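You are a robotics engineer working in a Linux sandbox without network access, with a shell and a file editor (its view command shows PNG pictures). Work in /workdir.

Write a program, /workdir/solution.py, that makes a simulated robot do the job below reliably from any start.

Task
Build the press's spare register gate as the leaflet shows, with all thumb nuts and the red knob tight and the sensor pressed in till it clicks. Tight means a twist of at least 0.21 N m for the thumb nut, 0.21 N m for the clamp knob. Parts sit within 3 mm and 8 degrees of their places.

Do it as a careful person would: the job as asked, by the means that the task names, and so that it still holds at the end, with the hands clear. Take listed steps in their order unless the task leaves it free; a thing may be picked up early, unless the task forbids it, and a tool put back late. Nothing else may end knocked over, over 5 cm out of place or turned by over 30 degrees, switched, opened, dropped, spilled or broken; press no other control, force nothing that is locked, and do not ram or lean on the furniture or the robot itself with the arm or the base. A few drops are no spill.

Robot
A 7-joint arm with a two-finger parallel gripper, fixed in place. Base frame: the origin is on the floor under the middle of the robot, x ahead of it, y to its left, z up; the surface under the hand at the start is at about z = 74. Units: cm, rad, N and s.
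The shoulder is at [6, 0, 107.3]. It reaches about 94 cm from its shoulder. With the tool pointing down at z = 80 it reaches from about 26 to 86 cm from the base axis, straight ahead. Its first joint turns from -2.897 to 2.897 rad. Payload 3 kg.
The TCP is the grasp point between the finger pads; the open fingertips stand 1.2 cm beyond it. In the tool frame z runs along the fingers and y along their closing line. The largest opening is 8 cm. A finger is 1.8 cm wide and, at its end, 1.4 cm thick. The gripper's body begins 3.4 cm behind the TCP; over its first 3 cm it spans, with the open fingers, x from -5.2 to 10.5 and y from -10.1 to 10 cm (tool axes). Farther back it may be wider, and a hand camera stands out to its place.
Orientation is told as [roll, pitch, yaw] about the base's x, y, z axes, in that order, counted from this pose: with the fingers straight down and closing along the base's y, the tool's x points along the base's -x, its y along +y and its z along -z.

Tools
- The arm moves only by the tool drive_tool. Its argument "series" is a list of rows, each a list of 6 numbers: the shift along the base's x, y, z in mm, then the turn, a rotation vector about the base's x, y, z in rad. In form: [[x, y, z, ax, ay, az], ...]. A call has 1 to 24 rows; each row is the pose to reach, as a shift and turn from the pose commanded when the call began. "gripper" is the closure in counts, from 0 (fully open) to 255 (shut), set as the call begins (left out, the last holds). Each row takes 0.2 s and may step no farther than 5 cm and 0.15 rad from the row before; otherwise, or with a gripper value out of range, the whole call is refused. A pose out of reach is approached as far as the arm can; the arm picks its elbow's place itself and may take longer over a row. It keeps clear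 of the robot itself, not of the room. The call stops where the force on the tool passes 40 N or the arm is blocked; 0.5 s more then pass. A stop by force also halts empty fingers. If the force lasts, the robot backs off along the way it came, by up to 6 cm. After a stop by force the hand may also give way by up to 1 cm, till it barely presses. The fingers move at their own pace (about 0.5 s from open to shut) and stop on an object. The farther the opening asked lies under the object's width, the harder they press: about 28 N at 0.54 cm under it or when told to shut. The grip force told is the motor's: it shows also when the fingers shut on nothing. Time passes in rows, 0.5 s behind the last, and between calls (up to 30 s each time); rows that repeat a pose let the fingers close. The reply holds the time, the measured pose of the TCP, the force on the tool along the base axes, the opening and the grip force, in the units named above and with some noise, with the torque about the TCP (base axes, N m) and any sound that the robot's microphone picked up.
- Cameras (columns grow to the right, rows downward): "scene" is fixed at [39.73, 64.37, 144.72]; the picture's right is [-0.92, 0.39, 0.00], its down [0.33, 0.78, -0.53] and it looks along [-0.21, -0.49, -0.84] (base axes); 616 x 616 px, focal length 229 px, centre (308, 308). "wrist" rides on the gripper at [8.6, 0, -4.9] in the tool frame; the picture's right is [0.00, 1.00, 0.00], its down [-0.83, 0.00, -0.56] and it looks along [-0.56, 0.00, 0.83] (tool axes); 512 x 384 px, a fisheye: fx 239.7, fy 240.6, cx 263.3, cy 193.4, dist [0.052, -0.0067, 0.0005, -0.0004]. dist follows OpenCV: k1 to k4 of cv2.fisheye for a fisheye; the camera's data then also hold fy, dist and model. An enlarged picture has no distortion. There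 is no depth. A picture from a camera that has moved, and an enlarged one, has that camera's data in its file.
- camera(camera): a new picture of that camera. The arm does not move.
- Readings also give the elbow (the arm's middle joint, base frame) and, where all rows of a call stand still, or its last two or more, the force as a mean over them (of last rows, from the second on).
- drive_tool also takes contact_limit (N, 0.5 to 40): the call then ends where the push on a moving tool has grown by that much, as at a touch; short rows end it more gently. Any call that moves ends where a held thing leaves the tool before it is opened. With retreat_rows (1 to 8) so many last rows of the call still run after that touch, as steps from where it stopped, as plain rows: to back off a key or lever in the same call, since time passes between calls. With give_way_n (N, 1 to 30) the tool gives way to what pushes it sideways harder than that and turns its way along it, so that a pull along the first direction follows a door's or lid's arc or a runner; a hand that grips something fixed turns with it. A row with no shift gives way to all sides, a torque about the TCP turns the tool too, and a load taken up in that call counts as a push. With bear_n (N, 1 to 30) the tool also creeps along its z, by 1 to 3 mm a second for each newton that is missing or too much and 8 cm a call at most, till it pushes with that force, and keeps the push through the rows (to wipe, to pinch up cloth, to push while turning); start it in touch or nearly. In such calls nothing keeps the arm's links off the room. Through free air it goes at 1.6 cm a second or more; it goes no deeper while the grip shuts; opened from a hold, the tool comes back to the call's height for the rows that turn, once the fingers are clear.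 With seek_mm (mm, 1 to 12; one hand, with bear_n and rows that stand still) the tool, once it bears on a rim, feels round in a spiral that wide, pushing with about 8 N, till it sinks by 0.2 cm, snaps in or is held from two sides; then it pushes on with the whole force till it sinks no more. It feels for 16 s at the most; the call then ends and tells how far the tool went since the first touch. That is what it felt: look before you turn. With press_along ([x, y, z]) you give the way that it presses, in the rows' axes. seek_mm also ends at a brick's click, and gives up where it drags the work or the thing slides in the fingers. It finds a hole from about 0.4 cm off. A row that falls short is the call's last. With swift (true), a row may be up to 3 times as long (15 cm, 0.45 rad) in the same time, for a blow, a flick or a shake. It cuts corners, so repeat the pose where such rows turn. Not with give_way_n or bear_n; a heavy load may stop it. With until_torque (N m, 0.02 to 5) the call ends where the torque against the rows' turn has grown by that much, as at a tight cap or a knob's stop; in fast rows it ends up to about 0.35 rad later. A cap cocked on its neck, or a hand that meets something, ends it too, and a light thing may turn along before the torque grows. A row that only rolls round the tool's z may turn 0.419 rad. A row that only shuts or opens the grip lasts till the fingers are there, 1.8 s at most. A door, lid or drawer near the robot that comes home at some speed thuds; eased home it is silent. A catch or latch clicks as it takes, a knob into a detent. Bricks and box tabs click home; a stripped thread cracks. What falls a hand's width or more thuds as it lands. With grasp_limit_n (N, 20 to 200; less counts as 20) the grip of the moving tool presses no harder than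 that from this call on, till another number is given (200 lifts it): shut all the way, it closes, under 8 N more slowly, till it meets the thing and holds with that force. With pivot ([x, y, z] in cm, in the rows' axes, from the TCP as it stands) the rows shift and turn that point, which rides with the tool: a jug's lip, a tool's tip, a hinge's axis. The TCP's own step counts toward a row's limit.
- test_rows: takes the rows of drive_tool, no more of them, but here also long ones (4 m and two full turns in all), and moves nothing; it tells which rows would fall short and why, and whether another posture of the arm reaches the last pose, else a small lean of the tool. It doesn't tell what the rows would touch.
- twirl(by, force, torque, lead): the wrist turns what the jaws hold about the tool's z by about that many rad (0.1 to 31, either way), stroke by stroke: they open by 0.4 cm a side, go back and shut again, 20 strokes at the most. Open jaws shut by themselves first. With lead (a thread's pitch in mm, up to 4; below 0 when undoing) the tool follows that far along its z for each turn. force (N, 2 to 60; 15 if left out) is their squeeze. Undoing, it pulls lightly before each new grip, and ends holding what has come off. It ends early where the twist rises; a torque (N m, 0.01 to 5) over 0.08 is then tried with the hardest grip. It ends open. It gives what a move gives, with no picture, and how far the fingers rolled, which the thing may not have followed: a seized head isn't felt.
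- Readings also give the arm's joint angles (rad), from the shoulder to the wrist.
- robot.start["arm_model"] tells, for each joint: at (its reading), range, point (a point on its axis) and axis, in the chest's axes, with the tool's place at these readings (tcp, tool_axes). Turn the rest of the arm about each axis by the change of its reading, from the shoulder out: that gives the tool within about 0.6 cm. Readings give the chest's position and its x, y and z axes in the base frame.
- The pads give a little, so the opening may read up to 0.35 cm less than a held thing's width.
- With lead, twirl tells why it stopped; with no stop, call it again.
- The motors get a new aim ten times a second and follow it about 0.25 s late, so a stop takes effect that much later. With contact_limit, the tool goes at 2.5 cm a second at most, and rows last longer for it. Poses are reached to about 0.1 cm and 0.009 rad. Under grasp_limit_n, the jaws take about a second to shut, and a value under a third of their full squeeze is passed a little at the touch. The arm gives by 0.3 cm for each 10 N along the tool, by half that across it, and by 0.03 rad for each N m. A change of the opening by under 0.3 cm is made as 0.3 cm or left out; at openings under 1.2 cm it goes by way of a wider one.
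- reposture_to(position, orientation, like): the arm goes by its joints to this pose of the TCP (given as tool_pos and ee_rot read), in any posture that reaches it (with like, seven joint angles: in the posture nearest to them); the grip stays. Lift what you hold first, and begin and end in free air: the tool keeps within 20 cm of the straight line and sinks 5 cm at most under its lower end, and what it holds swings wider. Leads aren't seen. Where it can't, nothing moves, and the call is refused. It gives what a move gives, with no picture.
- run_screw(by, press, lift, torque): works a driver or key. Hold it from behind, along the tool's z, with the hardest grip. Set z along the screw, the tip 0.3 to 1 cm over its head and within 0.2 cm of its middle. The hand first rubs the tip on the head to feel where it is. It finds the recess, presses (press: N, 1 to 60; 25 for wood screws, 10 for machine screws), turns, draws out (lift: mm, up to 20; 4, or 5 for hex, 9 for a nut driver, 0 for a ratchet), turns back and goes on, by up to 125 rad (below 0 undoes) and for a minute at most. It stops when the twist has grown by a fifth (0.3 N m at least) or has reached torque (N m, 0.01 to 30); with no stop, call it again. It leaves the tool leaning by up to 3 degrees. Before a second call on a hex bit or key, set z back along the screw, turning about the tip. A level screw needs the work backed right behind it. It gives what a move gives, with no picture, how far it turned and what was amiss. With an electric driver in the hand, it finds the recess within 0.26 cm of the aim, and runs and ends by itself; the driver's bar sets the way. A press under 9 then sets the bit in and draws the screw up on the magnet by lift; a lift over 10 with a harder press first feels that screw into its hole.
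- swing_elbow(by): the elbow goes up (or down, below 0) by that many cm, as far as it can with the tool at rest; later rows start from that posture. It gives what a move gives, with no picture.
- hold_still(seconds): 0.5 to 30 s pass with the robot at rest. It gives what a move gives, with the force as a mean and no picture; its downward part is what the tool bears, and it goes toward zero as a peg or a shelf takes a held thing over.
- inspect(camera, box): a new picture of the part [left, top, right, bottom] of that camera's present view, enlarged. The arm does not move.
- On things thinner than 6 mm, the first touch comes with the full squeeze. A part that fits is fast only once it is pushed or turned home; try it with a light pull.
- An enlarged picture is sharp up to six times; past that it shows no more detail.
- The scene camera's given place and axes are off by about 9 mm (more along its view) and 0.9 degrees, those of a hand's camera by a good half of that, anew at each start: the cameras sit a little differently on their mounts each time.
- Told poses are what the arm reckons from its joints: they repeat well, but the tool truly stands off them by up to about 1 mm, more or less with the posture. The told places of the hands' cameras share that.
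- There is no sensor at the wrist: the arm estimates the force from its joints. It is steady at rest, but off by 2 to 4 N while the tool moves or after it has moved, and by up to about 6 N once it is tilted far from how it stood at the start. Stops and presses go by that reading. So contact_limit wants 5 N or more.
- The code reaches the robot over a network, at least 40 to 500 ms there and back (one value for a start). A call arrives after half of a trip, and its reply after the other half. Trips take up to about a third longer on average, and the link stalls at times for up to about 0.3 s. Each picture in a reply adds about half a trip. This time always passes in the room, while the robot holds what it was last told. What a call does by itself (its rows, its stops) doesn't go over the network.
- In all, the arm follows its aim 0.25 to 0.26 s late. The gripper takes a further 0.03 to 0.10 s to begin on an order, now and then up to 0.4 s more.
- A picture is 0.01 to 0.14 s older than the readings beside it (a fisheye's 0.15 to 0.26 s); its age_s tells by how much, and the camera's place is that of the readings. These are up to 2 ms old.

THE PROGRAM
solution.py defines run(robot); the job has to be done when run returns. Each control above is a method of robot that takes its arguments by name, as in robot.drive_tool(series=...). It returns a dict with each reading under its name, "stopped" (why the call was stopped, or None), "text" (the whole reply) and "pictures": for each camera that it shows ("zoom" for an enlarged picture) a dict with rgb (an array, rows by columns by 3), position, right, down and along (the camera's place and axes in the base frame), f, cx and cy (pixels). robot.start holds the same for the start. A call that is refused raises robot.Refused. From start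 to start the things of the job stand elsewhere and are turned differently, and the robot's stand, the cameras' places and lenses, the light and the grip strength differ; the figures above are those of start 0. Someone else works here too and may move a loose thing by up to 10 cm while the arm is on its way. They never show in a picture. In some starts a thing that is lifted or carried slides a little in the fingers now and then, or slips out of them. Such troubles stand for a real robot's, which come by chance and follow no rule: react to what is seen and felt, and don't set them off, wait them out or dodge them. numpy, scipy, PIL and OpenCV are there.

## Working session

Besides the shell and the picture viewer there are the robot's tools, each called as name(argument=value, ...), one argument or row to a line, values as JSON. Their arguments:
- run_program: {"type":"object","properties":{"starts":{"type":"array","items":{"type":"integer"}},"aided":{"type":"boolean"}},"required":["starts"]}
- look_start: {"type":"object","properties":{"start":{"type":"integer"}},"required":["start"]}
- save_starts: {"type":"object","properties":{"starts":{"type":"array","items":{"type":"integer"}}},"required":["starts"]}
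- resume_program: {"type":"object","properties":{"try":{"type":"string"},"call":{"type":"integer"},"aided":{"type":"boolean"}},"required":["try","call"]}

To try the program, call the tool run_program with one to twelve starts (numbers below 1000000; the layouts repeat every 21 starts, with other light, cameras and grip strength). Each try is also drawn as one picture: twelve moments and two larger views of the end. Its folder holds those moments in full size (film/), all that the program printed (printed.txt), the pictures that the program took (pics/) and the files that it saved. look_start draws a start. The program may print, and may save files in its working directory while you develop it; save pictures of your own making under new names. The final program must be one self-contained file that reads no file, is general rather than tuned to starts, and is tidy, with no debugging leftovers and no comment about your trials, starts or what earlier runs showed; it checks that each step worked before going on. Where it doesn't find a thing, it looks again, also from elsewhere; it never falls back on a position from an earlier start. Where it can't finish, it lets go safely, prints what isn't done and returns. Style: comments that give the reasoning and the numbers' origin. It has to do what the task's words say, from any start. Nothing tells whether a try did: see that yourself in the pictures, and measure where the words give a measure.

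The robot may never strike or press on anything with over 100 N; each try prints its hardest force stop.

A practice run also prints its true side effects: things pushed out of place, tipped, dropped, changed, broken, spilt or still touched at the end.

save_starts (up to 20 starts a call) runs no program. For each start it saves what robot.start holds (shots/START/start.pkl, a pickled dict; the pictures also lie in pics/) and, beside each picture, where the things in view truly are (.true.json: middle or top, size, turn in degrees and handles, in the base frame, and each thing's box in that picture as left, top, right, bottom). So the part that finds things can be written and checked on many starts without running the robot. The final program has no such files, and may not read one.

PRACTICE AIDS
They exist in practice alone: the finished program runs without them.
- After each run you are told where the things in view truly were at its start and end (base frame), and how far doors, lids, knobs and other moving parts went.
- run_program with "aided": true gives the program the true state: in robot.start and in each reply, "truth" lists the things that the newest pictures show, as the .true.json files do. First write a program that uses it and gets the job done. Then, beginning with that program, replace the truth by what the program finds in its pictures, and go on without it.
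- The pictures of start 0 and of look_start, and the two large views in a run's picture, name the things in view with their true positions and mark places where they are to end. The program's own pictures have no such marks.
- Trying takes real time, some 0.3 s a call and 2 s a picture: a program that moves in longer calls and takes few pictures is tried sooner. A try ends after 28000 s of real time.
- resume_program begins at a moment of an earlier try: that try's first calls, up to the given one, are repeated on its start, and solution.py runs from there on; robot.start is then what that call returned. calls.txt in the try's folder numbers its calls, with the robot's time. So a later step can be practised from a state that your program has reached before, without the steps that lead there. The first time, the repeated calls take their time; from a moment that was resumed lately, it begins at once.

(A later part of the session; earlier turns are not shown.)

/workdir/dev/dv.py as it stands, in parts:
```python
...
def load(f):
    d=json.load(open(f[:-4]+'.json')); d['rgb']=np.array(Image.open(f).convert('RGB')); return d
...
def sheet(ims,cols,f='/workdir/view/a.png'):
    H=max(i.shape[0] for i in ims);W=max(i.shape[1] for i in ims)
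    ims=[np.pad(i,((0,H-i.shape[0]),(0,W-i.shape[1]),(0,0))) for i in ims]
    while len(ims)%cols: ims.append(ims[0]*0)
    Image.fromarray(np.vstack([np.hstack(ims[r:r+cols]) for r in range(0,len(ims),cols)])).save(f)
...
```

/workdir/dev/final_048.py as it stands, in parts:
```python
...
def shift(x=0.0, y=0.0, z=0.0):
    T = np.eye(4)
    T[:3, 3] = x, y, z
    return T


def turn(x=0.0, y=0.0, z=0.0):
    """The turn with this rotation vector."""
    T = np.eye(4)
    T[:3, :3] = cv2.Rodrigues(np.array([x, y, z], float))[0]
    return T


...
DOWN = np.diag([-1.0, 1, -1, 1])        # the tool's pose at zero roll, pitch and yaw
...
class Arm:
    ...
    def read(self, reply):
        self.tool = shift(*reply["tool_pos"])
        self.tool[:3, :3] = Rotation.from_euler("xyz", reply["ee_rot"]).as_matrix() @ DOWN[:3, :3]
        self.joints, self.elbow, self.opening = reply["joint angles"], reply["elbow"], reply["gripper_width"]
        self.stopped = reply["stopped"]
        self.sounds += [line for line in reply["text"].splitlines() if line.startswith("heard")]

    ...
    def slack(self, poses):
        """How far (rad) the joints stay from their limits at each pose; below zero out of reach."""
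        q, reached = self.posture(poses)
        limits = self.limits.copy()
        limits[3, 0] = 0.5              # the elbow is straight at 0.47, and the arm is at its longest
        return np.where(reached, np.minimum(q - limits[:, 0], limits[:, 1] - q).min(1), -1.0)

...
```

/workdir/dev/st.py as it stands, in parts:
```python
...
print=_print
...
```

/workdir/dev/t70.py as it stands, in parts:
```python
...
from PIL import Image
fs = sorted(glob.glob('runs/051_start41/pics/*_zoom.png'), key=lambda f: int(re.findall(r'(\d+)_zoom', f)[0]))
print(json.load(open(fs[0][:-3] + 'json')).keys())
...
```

View /workdir/view/a.png

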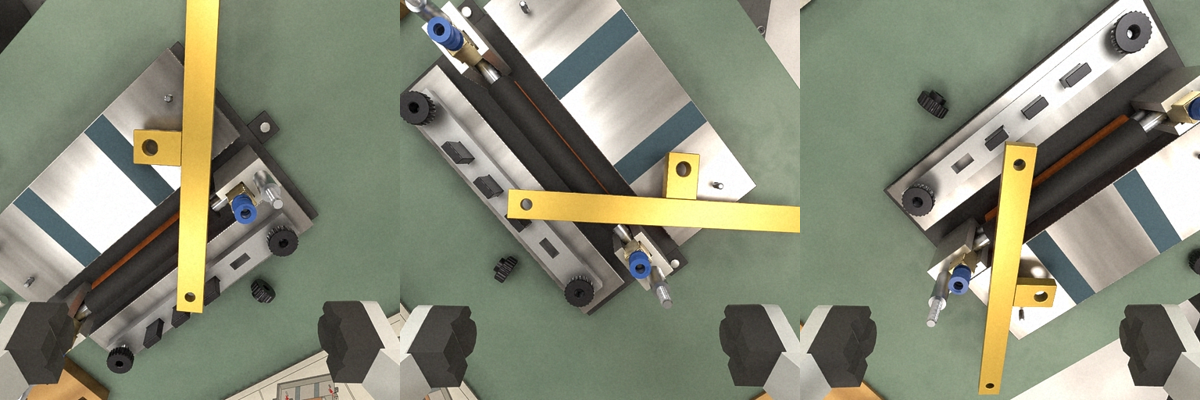

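```bash
cd /workdir; ls runs/051_start41/pics | grep zoom.png | sed 's/_zoom.png//' | sort -n | awk '$1>660 && $1<740' | tr '\n' ' '; F=$(ls runs/051_start41/pics | grep zoom.png | sed 's/_zoom.png//' | sort -n | awk '$1>=678 && $1<=722' | sed -n '1,4p;9,12p' | sed 's|.*|runs/051_start41/pics/&_zoom.png|'); echo $F; python dev/m.py view/b.png 4 0.6 $F; cat src/40_scene.py | sed -n 1,140p
```

```text
661 666 673 681 683 687 689 692 697 699 702 706 708 711 720 722 726 735 737 runs/051_start41/pics/681_zoom.png runs/051_start41/pics/683_zoom.png runs/051_start41/pics/687_zoom.png runs/051_start41/pics/689_zoom.png runs/051_start41/pics/706_zoom.png runs/051_start41/pics/708_zoom.png runs/051_start41/pics/711_zoom.png runs/051_start41/pics/720_zoom.png


# ---------------------------------------------------------------- what lies where
class Thing:
    def __init__(self, kind, pose):
        self.kind, self.shape, self.pose = kind, kind.shape, pose
        self.seated = False             # built into the gate
        self.studied = False            # measured from three sides where it lies
        self.escapes = 0                # how often in a row the fingers have failed to get hold of it

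    @property
    def middle(self):
        return apply(self.pose, self.shape.middle)


class TopView:
    """The bench from straight above, pieced together from the steepest picture of each spot."""
    CELL = 0.25

    def __init__(self, pics, low, high, level):
        self.xs, self.ys = (np.arange(a, b, self.CELL) for a, b in zip(low, high))
        self.grid = np.stack(np.broadcast_arrays(self.xs[None], self.ys[:, None], level), -1)
        self.tones = np.full(self.grid.shape, 9.0, np.float32)          # like nothing
        self.source = np.full(self.grid.shape[:2], -1)
        self.pics = pics
        best = np.zeros(self.grid.shape[:2])
        for k, pic in enumerate(pics):
            steep = (pic.eye[2] - level) / norm(self.grid - pic.eye, axis=2)
            use = steep > np.maximum(best, 0.4)
            use[use] = in_sight(pic, self.grid[use], (), 1)
            self.tones[use] = tones(pic.sample(pic.soft, pic.project(self.grid)))[use]
            best[use], self.source[use] = steep[use], k

    def within(self, outline):
        """The cells inside a convex outline."""
        corners = np.round((outline - self.grid[0, 0, :2]) / self.CELL).astype(np.int32)
        return cv2.fillConvexPoly(np.zeros(self.source.shape, np.uint8), corners, 1) > 0

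    def shows(self, thing, blockers):
        """Whether a thing lies within the view, and most of it in sight."""
        pts = apply(thing.pose, thing.shape.skin(1.5))
        inside = (pts[:, :2] > self.grid[0, 0, :2]) & (pts[:, :2] < self.grid[-1, -1, :2])
        return inside.all(1).mean() > 0.5 and share_in_sight(self.pics, pts, blockers) > 0.5

    def covered(self, thing):
        """The cells in which that thing shows."""
        out = np.zeros(self.source.shape, bool)
        near = norm(self.grid - thing.middle, axis=2) < thing.shape.size + 1
        back = inv(thing.pose)
        for k, pic in enumerate(self.pics):
            use = near & (self.source == k)
            if use.any():
                below = self.grid[use] + (self.grid[use] - pic.eye) * 0.1
                out[use] = thing.shape.hides(apply(back, below), apply(back, pic.eye), 0.1)
        return out

    def peaks(self, like, where, kind, rest, yaws, count):
        """The places and turns at which the kind's footprint covers its colour best."""
        n = int((kind.shape.size / 2 + 1.5) / self.CELL)
        k = np.arange(-n, n + 1) * self.CELL
        under = np.stack(np.broadcast_arrays(k[None], k[:, None], -1.0), -1).reshape(-1, 3)
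        under, above = apply(inv(rest), under), apply(inv(rest), (0, 0, 1e4))
        inner, outer = (np.any([solid.hides(under, above, grow) for solid in kind.cores], 0) for grow in (0, 0.8))
        rim = outer & ~inner
        stamp = (inner / inner.sum() - 0.85 * rim / rim.sum()).reshape(len(k), -1).astype(np.float32)
        best, turns = np.full(like.shape, -1.0), np.zeros(like.shape)
        for yaw in yaws:
            turned = cv2.warpAffine(stamp, cv2.getRotationMatrix2D((n, n), -np.degrees(yaw), 1), stamp.shape)
            match = cv2.filter2D(like, -1, turned, borderType=cv2.BORDER_CONSTANT)
            turns[match > best] = yaw
            best = np.maximum(best, match)
        best *= where
        found = []
        while len(found) < count and best.max() > 0.08:
            i, j = np.unravel_index(best.argmax(), best.shape)
            found.append((self.xs[j], self.ys[i], turns[i, j]))
            best[np.hypot(self.xs[None] - self.xs[j], self.ys[:, None] - self.ys[i]) < 1.5 + 0.08 * kind.shape.size] = 0
        return found


class Scene:
    """All that is known to be on the bench."""

    def __init__(self, base, pics):
        self.base = Thing(GATE, base)
        self.things = [self.base]
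        self.bench = base[2, 3]
        self.clutter = np.zeros((0, 3))         # points on things that are no part of the job
        self.outline = None                     # of the bench top
        self.ghosts = []                        # finds that a closer look did not bear out
        self.misses = []                        # tool poses at which a grasp failed
        # Round the base most of the ground is bare, and greener than anything that lies on it.
        view = TopView(pics, base[:2, 3] - 30, base[:2, 3] + 30, self.bench)
        ground = view.tones[(view.source >= 0) & ~view.covered(self.base)]
        self.bench_tone = np.median(ground[ground[:, 2] > np.percentile(ground[:, 2], 85) - 0.04], 0)

    def of(self, kind):
        return [t for t in self.things if t.kind is kind]

    def loose(self, kinds=COUNTS):
        return [t for t in self.things if t.kind in kinds and not t.seated]

    def missing(self, *kinds):
        return sum(COUNTS[kind] - len(self.of(kind)) for kind in kinds)

    def on_base(self, thing):
        x, y, _ = apply(inv(self.base.pose), thing.middle)
        return BASE.low[0] < x < BASE.high[0] and abs(y) < 15

    def buried(self, kind, pose):
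        """Whether a part would be sunk into the base, whose plate's dark edge can pass for a finger.

        The middle of even the thinnest part is 0.4 cm from what it touches.
        """
        middle = apply(inv(self.base.pose) @ pose, kind.shape.middle[None])
        return any(core.distance(middle)[0] < 0.2 for core in GATE.cores)

    def blockers(self, *but):
        return [(t.shape, t.pose) for t in self.things if t not in but]

    def level(self, x, y):
        """The height of what a thing would rest on there."""
        z = np.arange(0.05, 13, 0.1)
        column = np.c_[x + 0 * z, y + 0 * z, self.bench + z]
        inside = sum(t.shape.distance(apply(inv(t.pose), column)) < 0
                     for t in self.things if t.kind in FIXTURES or t.seated)
        return self.bench + (z[inside > 0].max() + 0.05 if inside.any() else 0)

    def likeness(self, kind, shades):
        """How well these tones suit the kind.  Brass that mirrors a lamp burns out to white."""
        glare = (kind in (BLOCK, BRIDGE)) & (np.abs(shades[..., 0] - 5.6) < 0.1)
        return np.maximum(kind.likeness(shades - self.bench_tone), 0.7 * glare)

    def colour_match(self, kind, pose, pics, blockers):
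        """How much of the thing shows in its colour; of several boxes, the worst counts."""
        shares = []
        for solid in kind.cores:
            pts = solid.skin(max(0.4, solid.size / 25))
            inner = apply(pose, pts + 0.25 * (solid.middle - pts))
            samples = [np.zeros(3)]
```

View /workdir/view/b.png

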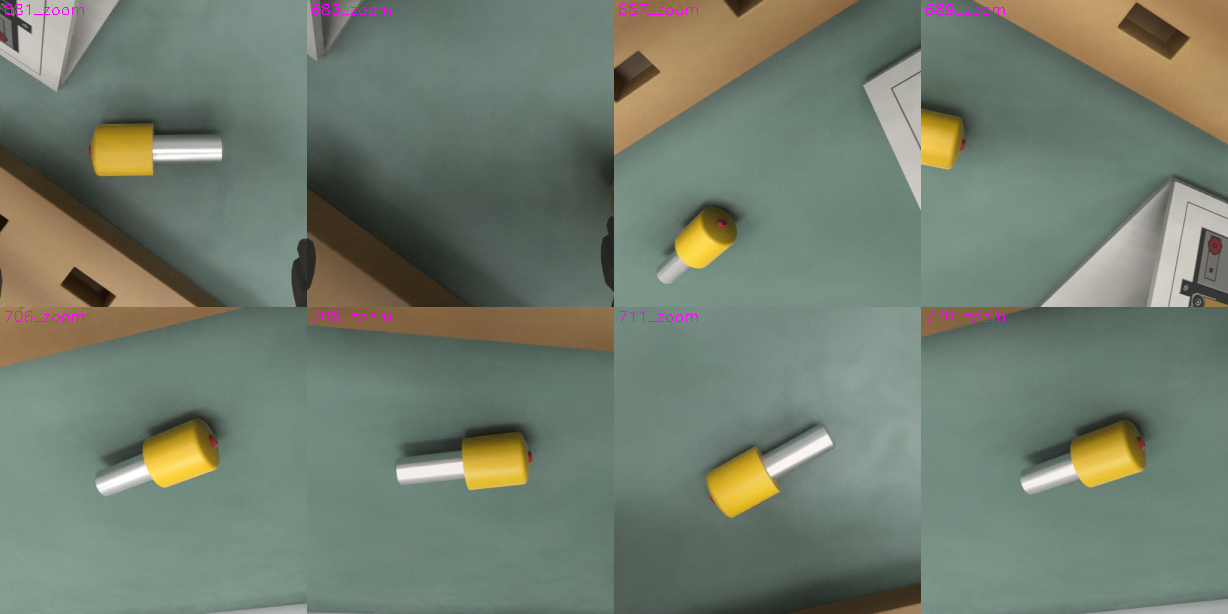

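```bash
cd /workdir; cat dev/st.py; sed -n 1,40p dev/t66.py; ls runs/*start20* -d; ls shots | tr '\n' ' '; cat > dev/t71.py <<'EOF'
import pickle, numpy as np
exec(open('dev/final_048.py').read())
class R: pass
r = R(); r.start = pickle.load(open('shots/0/start.pkl', 'rb'))
arm = Arm(r)
print(arm.limits.round(2).tolist())
for yaw in (0, np.pi):
    for lean in (0, 15, 30, 37, 45, 50):
        out = []
        for z in (75.5, 78, 85.5):
            rs = np.arange(70, 100, 0.25)
            T = np.array([shift(6 + x, 0, z) @ turn(y=-np.radians(lean)) @ turn(z=yaw) @ DOWN for x in rs])
            s = arm.slack(T)
            out.append([float(rs[s > m].max()) if (s > m).any() else None for m in (0.1, 0.03, -0.02)])
        print(round(yaw, 2), lean, out)
EOF
python dev/t71.py
```

```text
exec(open('/workdir/dev/dv.py').read())
_s=open('/workdir/src/90_dev.py').read()
exec(_s[:_s.index('def resumed')])

print=_print
def note(*a): pass
def show(*a): pass
def plot(S,c,r=22):
    R=Relief(S,np.array(c),2*r/400,(0,)); h=R.widened[0]-S.bench
    return np.ascontiguousarray(cv2.applyColorMap(np.clip(np.sqrt(np.maximum(h,0)/14)*255,0,255).astype(np.uint8),cv2.COLORMAP_TURBO)[::-1,::-1,::-1])
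def zooms(run):
    calls=[int(l.split()[0]) for l in open(f'runs/{run}/calls.txt') if l.split()[-1]=='inspect']
    return dict(zip(calls,sorted(glob.glob(f'runs/{run}/pics/*_zoom.png'),key=lambda f:int(f.split('/')[-1][:-9]))))
SEAT={s.name:s for s in SEATS}
class Run:
    """Zoom pictures of a run with the camera placed as the program does."""
    def __init__(self,run):
        self.run=run; self.Z=zooms(run); self.states={int(f[-7:-4].lstrip('e')) if len(f.split('state')[1])==7 else int(f.split('state')[1][:-4]):f for f in glob.glob(f'runs/{run}/state*.pkl')}
        k=next(k for k in sorted(self.states) if k in self.Z); j=load_job(self.states[k],None)
        self.bias=(j.arm.tool@CAMERA)[:3,3]-load(self.Z[k])['position']; self.mount=j.arm.mount
    def job(self,call): return load_job(self.states[max(k for k in self.states if k<=call)],None)
    def pic(self,call,opening=8.0):
        d=load(self.Z[call]); T=shift(*self.bias)@told_of(d); p=Picture(d,T,self.mount); p.tool=T@inv(CAMERA); p.hand=[(hand_shape(opening),p.tool)]; return p
exec(open('/workdir/dev/st.py').read())
from multiprocessing import Pool
def state(run):
    for f in sorted(glob.glob(f'runs/{run}/state*.pkl'),key=lambda f:int(f.split('state')[1][:-4])):
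        j=load_job(f,None)
        if len(j.done)>=6: return j
def one(run):
    job=state(run); S=job.scene; th=S.loose([FINGER])[0]; goal=job.goal(SEAT['stop finger 4']); t0=time.time()
    th.pose=Planner(job.arm,S,th).stages()[4+int(run[-2:])%4]; path=[]
    for _ in range(6):
        P=Planner(job.arm,S,th); p=P.carry(th.pose,goal)
        if p is None or p.price>DETOUR: p=P.detour(goal) or p
        path.append(p and (round(float(p.price),1),p.width,round(time.time()-t0)))
        if p is None or p.stage is None: break
        th.pose=p.stage
    return f'{run} {path}'
if __name__=='__main__':
    with Pool(2) as P:
        for l in P.imap_unordered(one,[os.path.basename(d) for d in sorted(glob.glob('runs/044_*'))]): print(l,flush=True)
runs/048_start20
0 1 10 11 12 13 14 15 16 17 18 19 2 3 4 5 6 7 8 9 [[-2.86, 2.86], [-1.73, 1.73], [-2.86, 2.86], [0.1, 3.04], [-2.86, 2.86], [-0.58, 3.12], [-3.65, 2.08]]
0 0 [[79.5, 79.75, 79.75], [80.0, 80.0, 80.25], [80.5, 80.5, 80.75]]
0 15 [[84.0, 84.25, 84.25], [84.5, 84.75, 84.75], [85.5, 85.5, 85.5]]
0 30 [[87.25, 87.5, 87.5], [88.0, 88.0, 88.0], [89.25, 89.25, 89.25]]
0 37 [[88.25, 88.25, 88.25], [88.75, 89.0, 89.0], [90.25, 90.5, 90.5]]
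0 45 [[88.5, 88.75, 88.75], [89.5, 89.5, 89.5], [91.25, 91.5, 91.5]]
0 50 [[88.5, 88.75, 88.75], [89.5, 89.5, 89.75], [91.5, 91.75, 91.75]]
3.14 0 [[79.5, 79.75, 79.75], [80.0, 80.0, 80.25], [80.5, 80.5, 80.75]]
3.14 15 [[84.0, 84.25, 84.25], [84.5, 84.75, 84.75], [85.5, 85.5, 85.5]]
3.14 30 [[87.25, 87.5, 87.5], [88.0, 88.0, 88.0], [89.25, 89.25, 89.25]]
3.14 37 [[88.25, 88.25, 88.25], [88.75, 89.0, 89.0], [90.25, 90.5, 90.5]]
3.14 45 [[88.5, 88.75, 88.75], [89.5, 89.5, 89.5], [91.25, 91.5, 91.5]]
3.14 50 [[88.5, 88.75, 88.75], [89.5, 89.5, 89.75], [91.5, 91.75, 91.75]]
```

```bash
cd /workdir; cat > dev/t72.py <<'EOF'
import glob, re, numpy as np
from PIL import Image, ImageDraw
runs = [d for d in sorted(glob.glob('runs/048_*') + glob.glob('runs/051_*')) if not d.endswith('41')]
W = 400; sheet = Image.new('RGB', (4 * W, 4 * W))
for k, d in enumerate(runs):
    f = sorted(glob.glob(d + '/pics/*_zoom.png'), key=lambda f: int(re.findall(r'(\d+)_zoom', f)[0]))[-1]
    im = Image.open(f).convert('RGB').resize((W, W), Image.LANCZOS); ImageDraw.Draw(im).text((4, 4), d[5:], fill=(255, 0, 255))
    sheet.paste(im, (k % 4 * W, k // 4 * W))
sheet.save('view/c.png')

# true end positions as told after the runs: x, y of drive, pinch, bridge, bar, 4 fingers, 2 blocks, 2 springs, guide, pad, knob, sensor
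T = {
20: "44.2 51.2 44.2 51.3 42.8 49.8 48.9 56.1 44.7 60.3 53.2 51.8 50.4 54.6 47.5 57.5 51.9 43.6 36.5 59.0 52.0 43.6 36.6 59.0 46.5 37.5 30.4 53.6 45.0 35.9 41.5 48.5",
43: "26.6 47.8 26.5 47.7 25.2 46.3 31.2 52.6 35.5 48.3 32.7 51.1 27.0 56.8 29.9 54.0 34.2 40.0 18.8 55.4 34.2 40.1 18.8 55.5 28.8 33.9 12.7 50.0 27.3 32.4 23.9 45.0",
45: "33.5 47.8 33.7 47.7 32.2 46.3 38.4 52.5 42.6 48.3 39.8 51.1 37.0 54.0 34.1 56.8 25.9 55.4 41.3 40.0 41.3 40.0 25.8 55.3 35.9 33.9 19.8 50.1 34.4 32.4 30.9 45.0",
46: "40.6 54.8 40.7 54.8 39.3 53.3 45.4 59.6 46.8 58.2 49.7 55.3 43.9 61.0 41.2 63.8 48.3 47.0 32.9 62.4 32.8 62.4 48.3 47.0 43.0 40.9 26.9 57.1 41.4 39.5 38.0 52.1",
48: "58.4 -22.9 58.4 -23.0 56.8 -21.6 63.2 -27.7 61.7 -29.1 58.9 -32.0 64.6 -26.4 67.5 -23.5 66.0 -15.3 50.7 -30.7 50.7 -30.7 66.1 -15.3 44.5 -25.3 60.7 -9.3 43.0 -23.8 55.5 -20.3",
50: "37.2 44.2 37.1 44.3 35.8 42.7 41.9 49.0 43.3 47.5 40.5 50.3 37.7 53.2 46.2 44.7 29.4 51.8 44.8 36.5 29.3 51.9 44.8 36.5 39.5 30.4 23.3 46.5 37.9 28.8 34.5 41.5",
52: "37.1 44.2 37.1 44.2 35.7 42.8 41.9 48.9 43.4 47.5 40.6 50.3 46.2 44.7 37.7 53.1 29.4 51.8 44.8 36.4 29.4 51.9 44.8 36.5 39.5 30.3 23.3 46.5 37.9 28.8 34.5 41.5",
53: "30.1 51.3 30.1 51.3 28.7 49.8 34.8 56.1 30.5 60.3 39.1 51.8 36.3 54.7 33.4 57.5 22.3 58.9 37.8 43.6 37.8 43.5 22.3 58.9 32.4 37.4 16.3 53.6 30.8 35.9 27.4 48.5",
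54: "37.1 44.2 37.1 44.3 35.7 42.7 41.9 49.0 43.3 47.6 46.2 44.8 40.5 50.4 37.6 53.3 44.9 36.5 29.5 51.9 44.8 36.6 29.5 52.0 39.5 30.5 23.3 46.5 37.9 28.8 34.5 41.4",
56: "30.0 44.2 30.1 44.2 28.7 42.8 34.8 49.0 39.1 44.7 36.3 47.5 33.5 50.4 30.6 53.1 37.8 36.4 22.4 51.9 22.4 51.9 37.7 36.5 32.3 30.4 16.2 46.5 30.8 28.8 27.4 41.5",
58: "52.5 20.0 52.5 20.1 50.4 19.9 59.3 20.1 59.3 18.1 59.3 22.0 59.3 14.0 59.3 26.0 52.5 9.1 52.5 30.9 52.6 30.9 52.6 9.1 44.4 8.6 44.4 31.4 42.2 8.6 48.6 19.9",
59: "26.5 54.8 26.5 54.8 25.1 53.3 31.2 59.6 32.6 58.2 35.5 55.4 29.8 61.0 27.0 63.8 34.3 47.1 18.8 62.4 18.7 62.4 34.4 47.1 28.8 41.0 12.7 57.2 27.3 39.5 23.9 52.0",
60: "52.5 25.0 52.5 25.0 50.5 24.9 59.2 25.1 59.2 23.0 59.3 27.0 59.2 19.1 59.3 31.1 52.5 35.9 52.4 14.1 52.5 35.9 52.4 14.1 44.4 13.6 44.4 36.4 42.2 13.6 48.7 24.9",
61: "30.1 51.2 30.0 51.3 28.7 49.8 34.8 56.1 39.1 51.8 36.2 54.6 33.4 57.5 30.5 60.3 22.4 59.0 37.8 43.6 22.3 59.1 37.8 43.5 32.4 37.6 16.2 53.6 30.8 35.9 27.4 48.5",
63: "37.1 51.3 37.1 51.3 35.8 49.8 41.9 56.0 46.2 51.7 43.4 54.6 40.5 57.4 37.7 60.2 44.8 43.5 29.4 58.9 29.4 58.9 44.8 43.5 39.5 37.5 23.3 53.5 37.9 35.9 34.5 48.5"}
N = np.array([0, 0, -2, 6.7, 6.7 - 6j, 6.7 - 2j, 6.7 + 2j, 6.7 + 6j, 10.9j, -10.9j, 10.9j, -10.9j, -8.1 - 11.4j, -8.1 + 11.4j, -10.3 - 11.4j, -3.8])
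for s, t in T.items():
    p = np.array(t.split(), float).reshape(-1, 2) @ (1, 1j)
    u = (p[3] - p[15]) / abs(p[3] - p[15]); u = np.exp(1j * np.round(np.angle(u) / (np.pi / 4)) * np.pi / 4)
    q = (p - p[14]) / u + N[14]          # the knob sits on a stud of the base
    print(s, 'worst mm', round(10 * np.abs(q[:, None] - N[None]).min(0).max(), 1), end='; ')
EOF
python dev/t72.py; echo; cmp solution.py runs/051_start63/solution.py && cmp solution.py runs/048_start20/solution.py && echo "solution.py is the tested file"; grep -n -i "start [0-9]\|trial\|run 0\|debug\|pickle\|open(" solution.py
```

```text
20 worst mm 1.3; 43 worst mm 1.3; 45 worst mm 1.2; 46 worst mm 1.6; 48 worst mm 1.8; 50 worst mm 1.2; 52 worst mm 1.5; 53 worst mm 1.8; 54 worst mm 1.9; 56 worst mm 1.9; 58 worst mm 1.4; 59 worst mm 1.7; 60 worst mm 1.4; 61 worst mm 1.5; 63 worst mm 1.3; 
solution.py is the tested file
```

View /workdir/view/c.png

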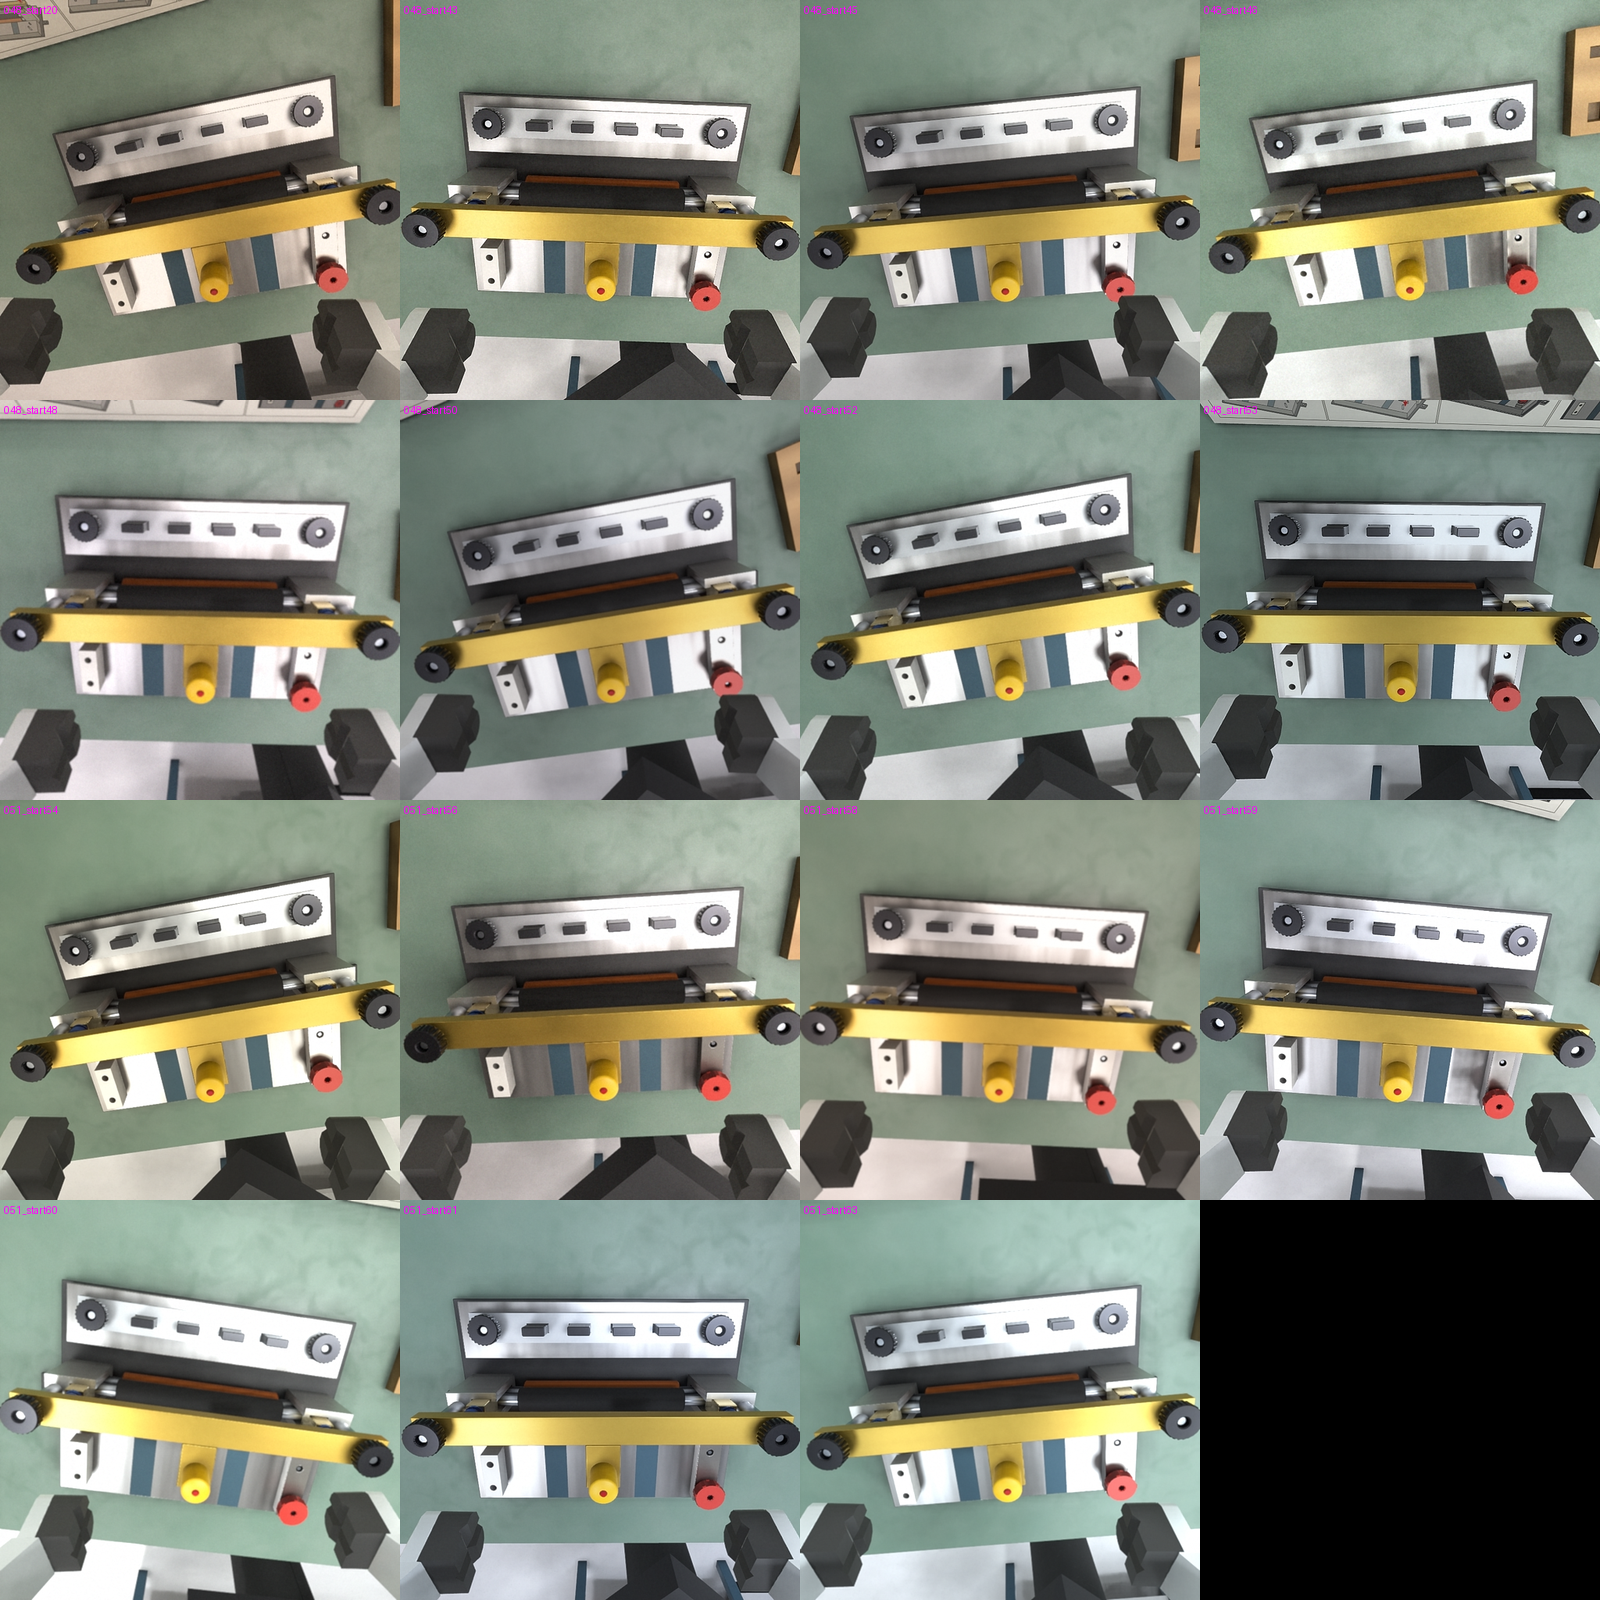

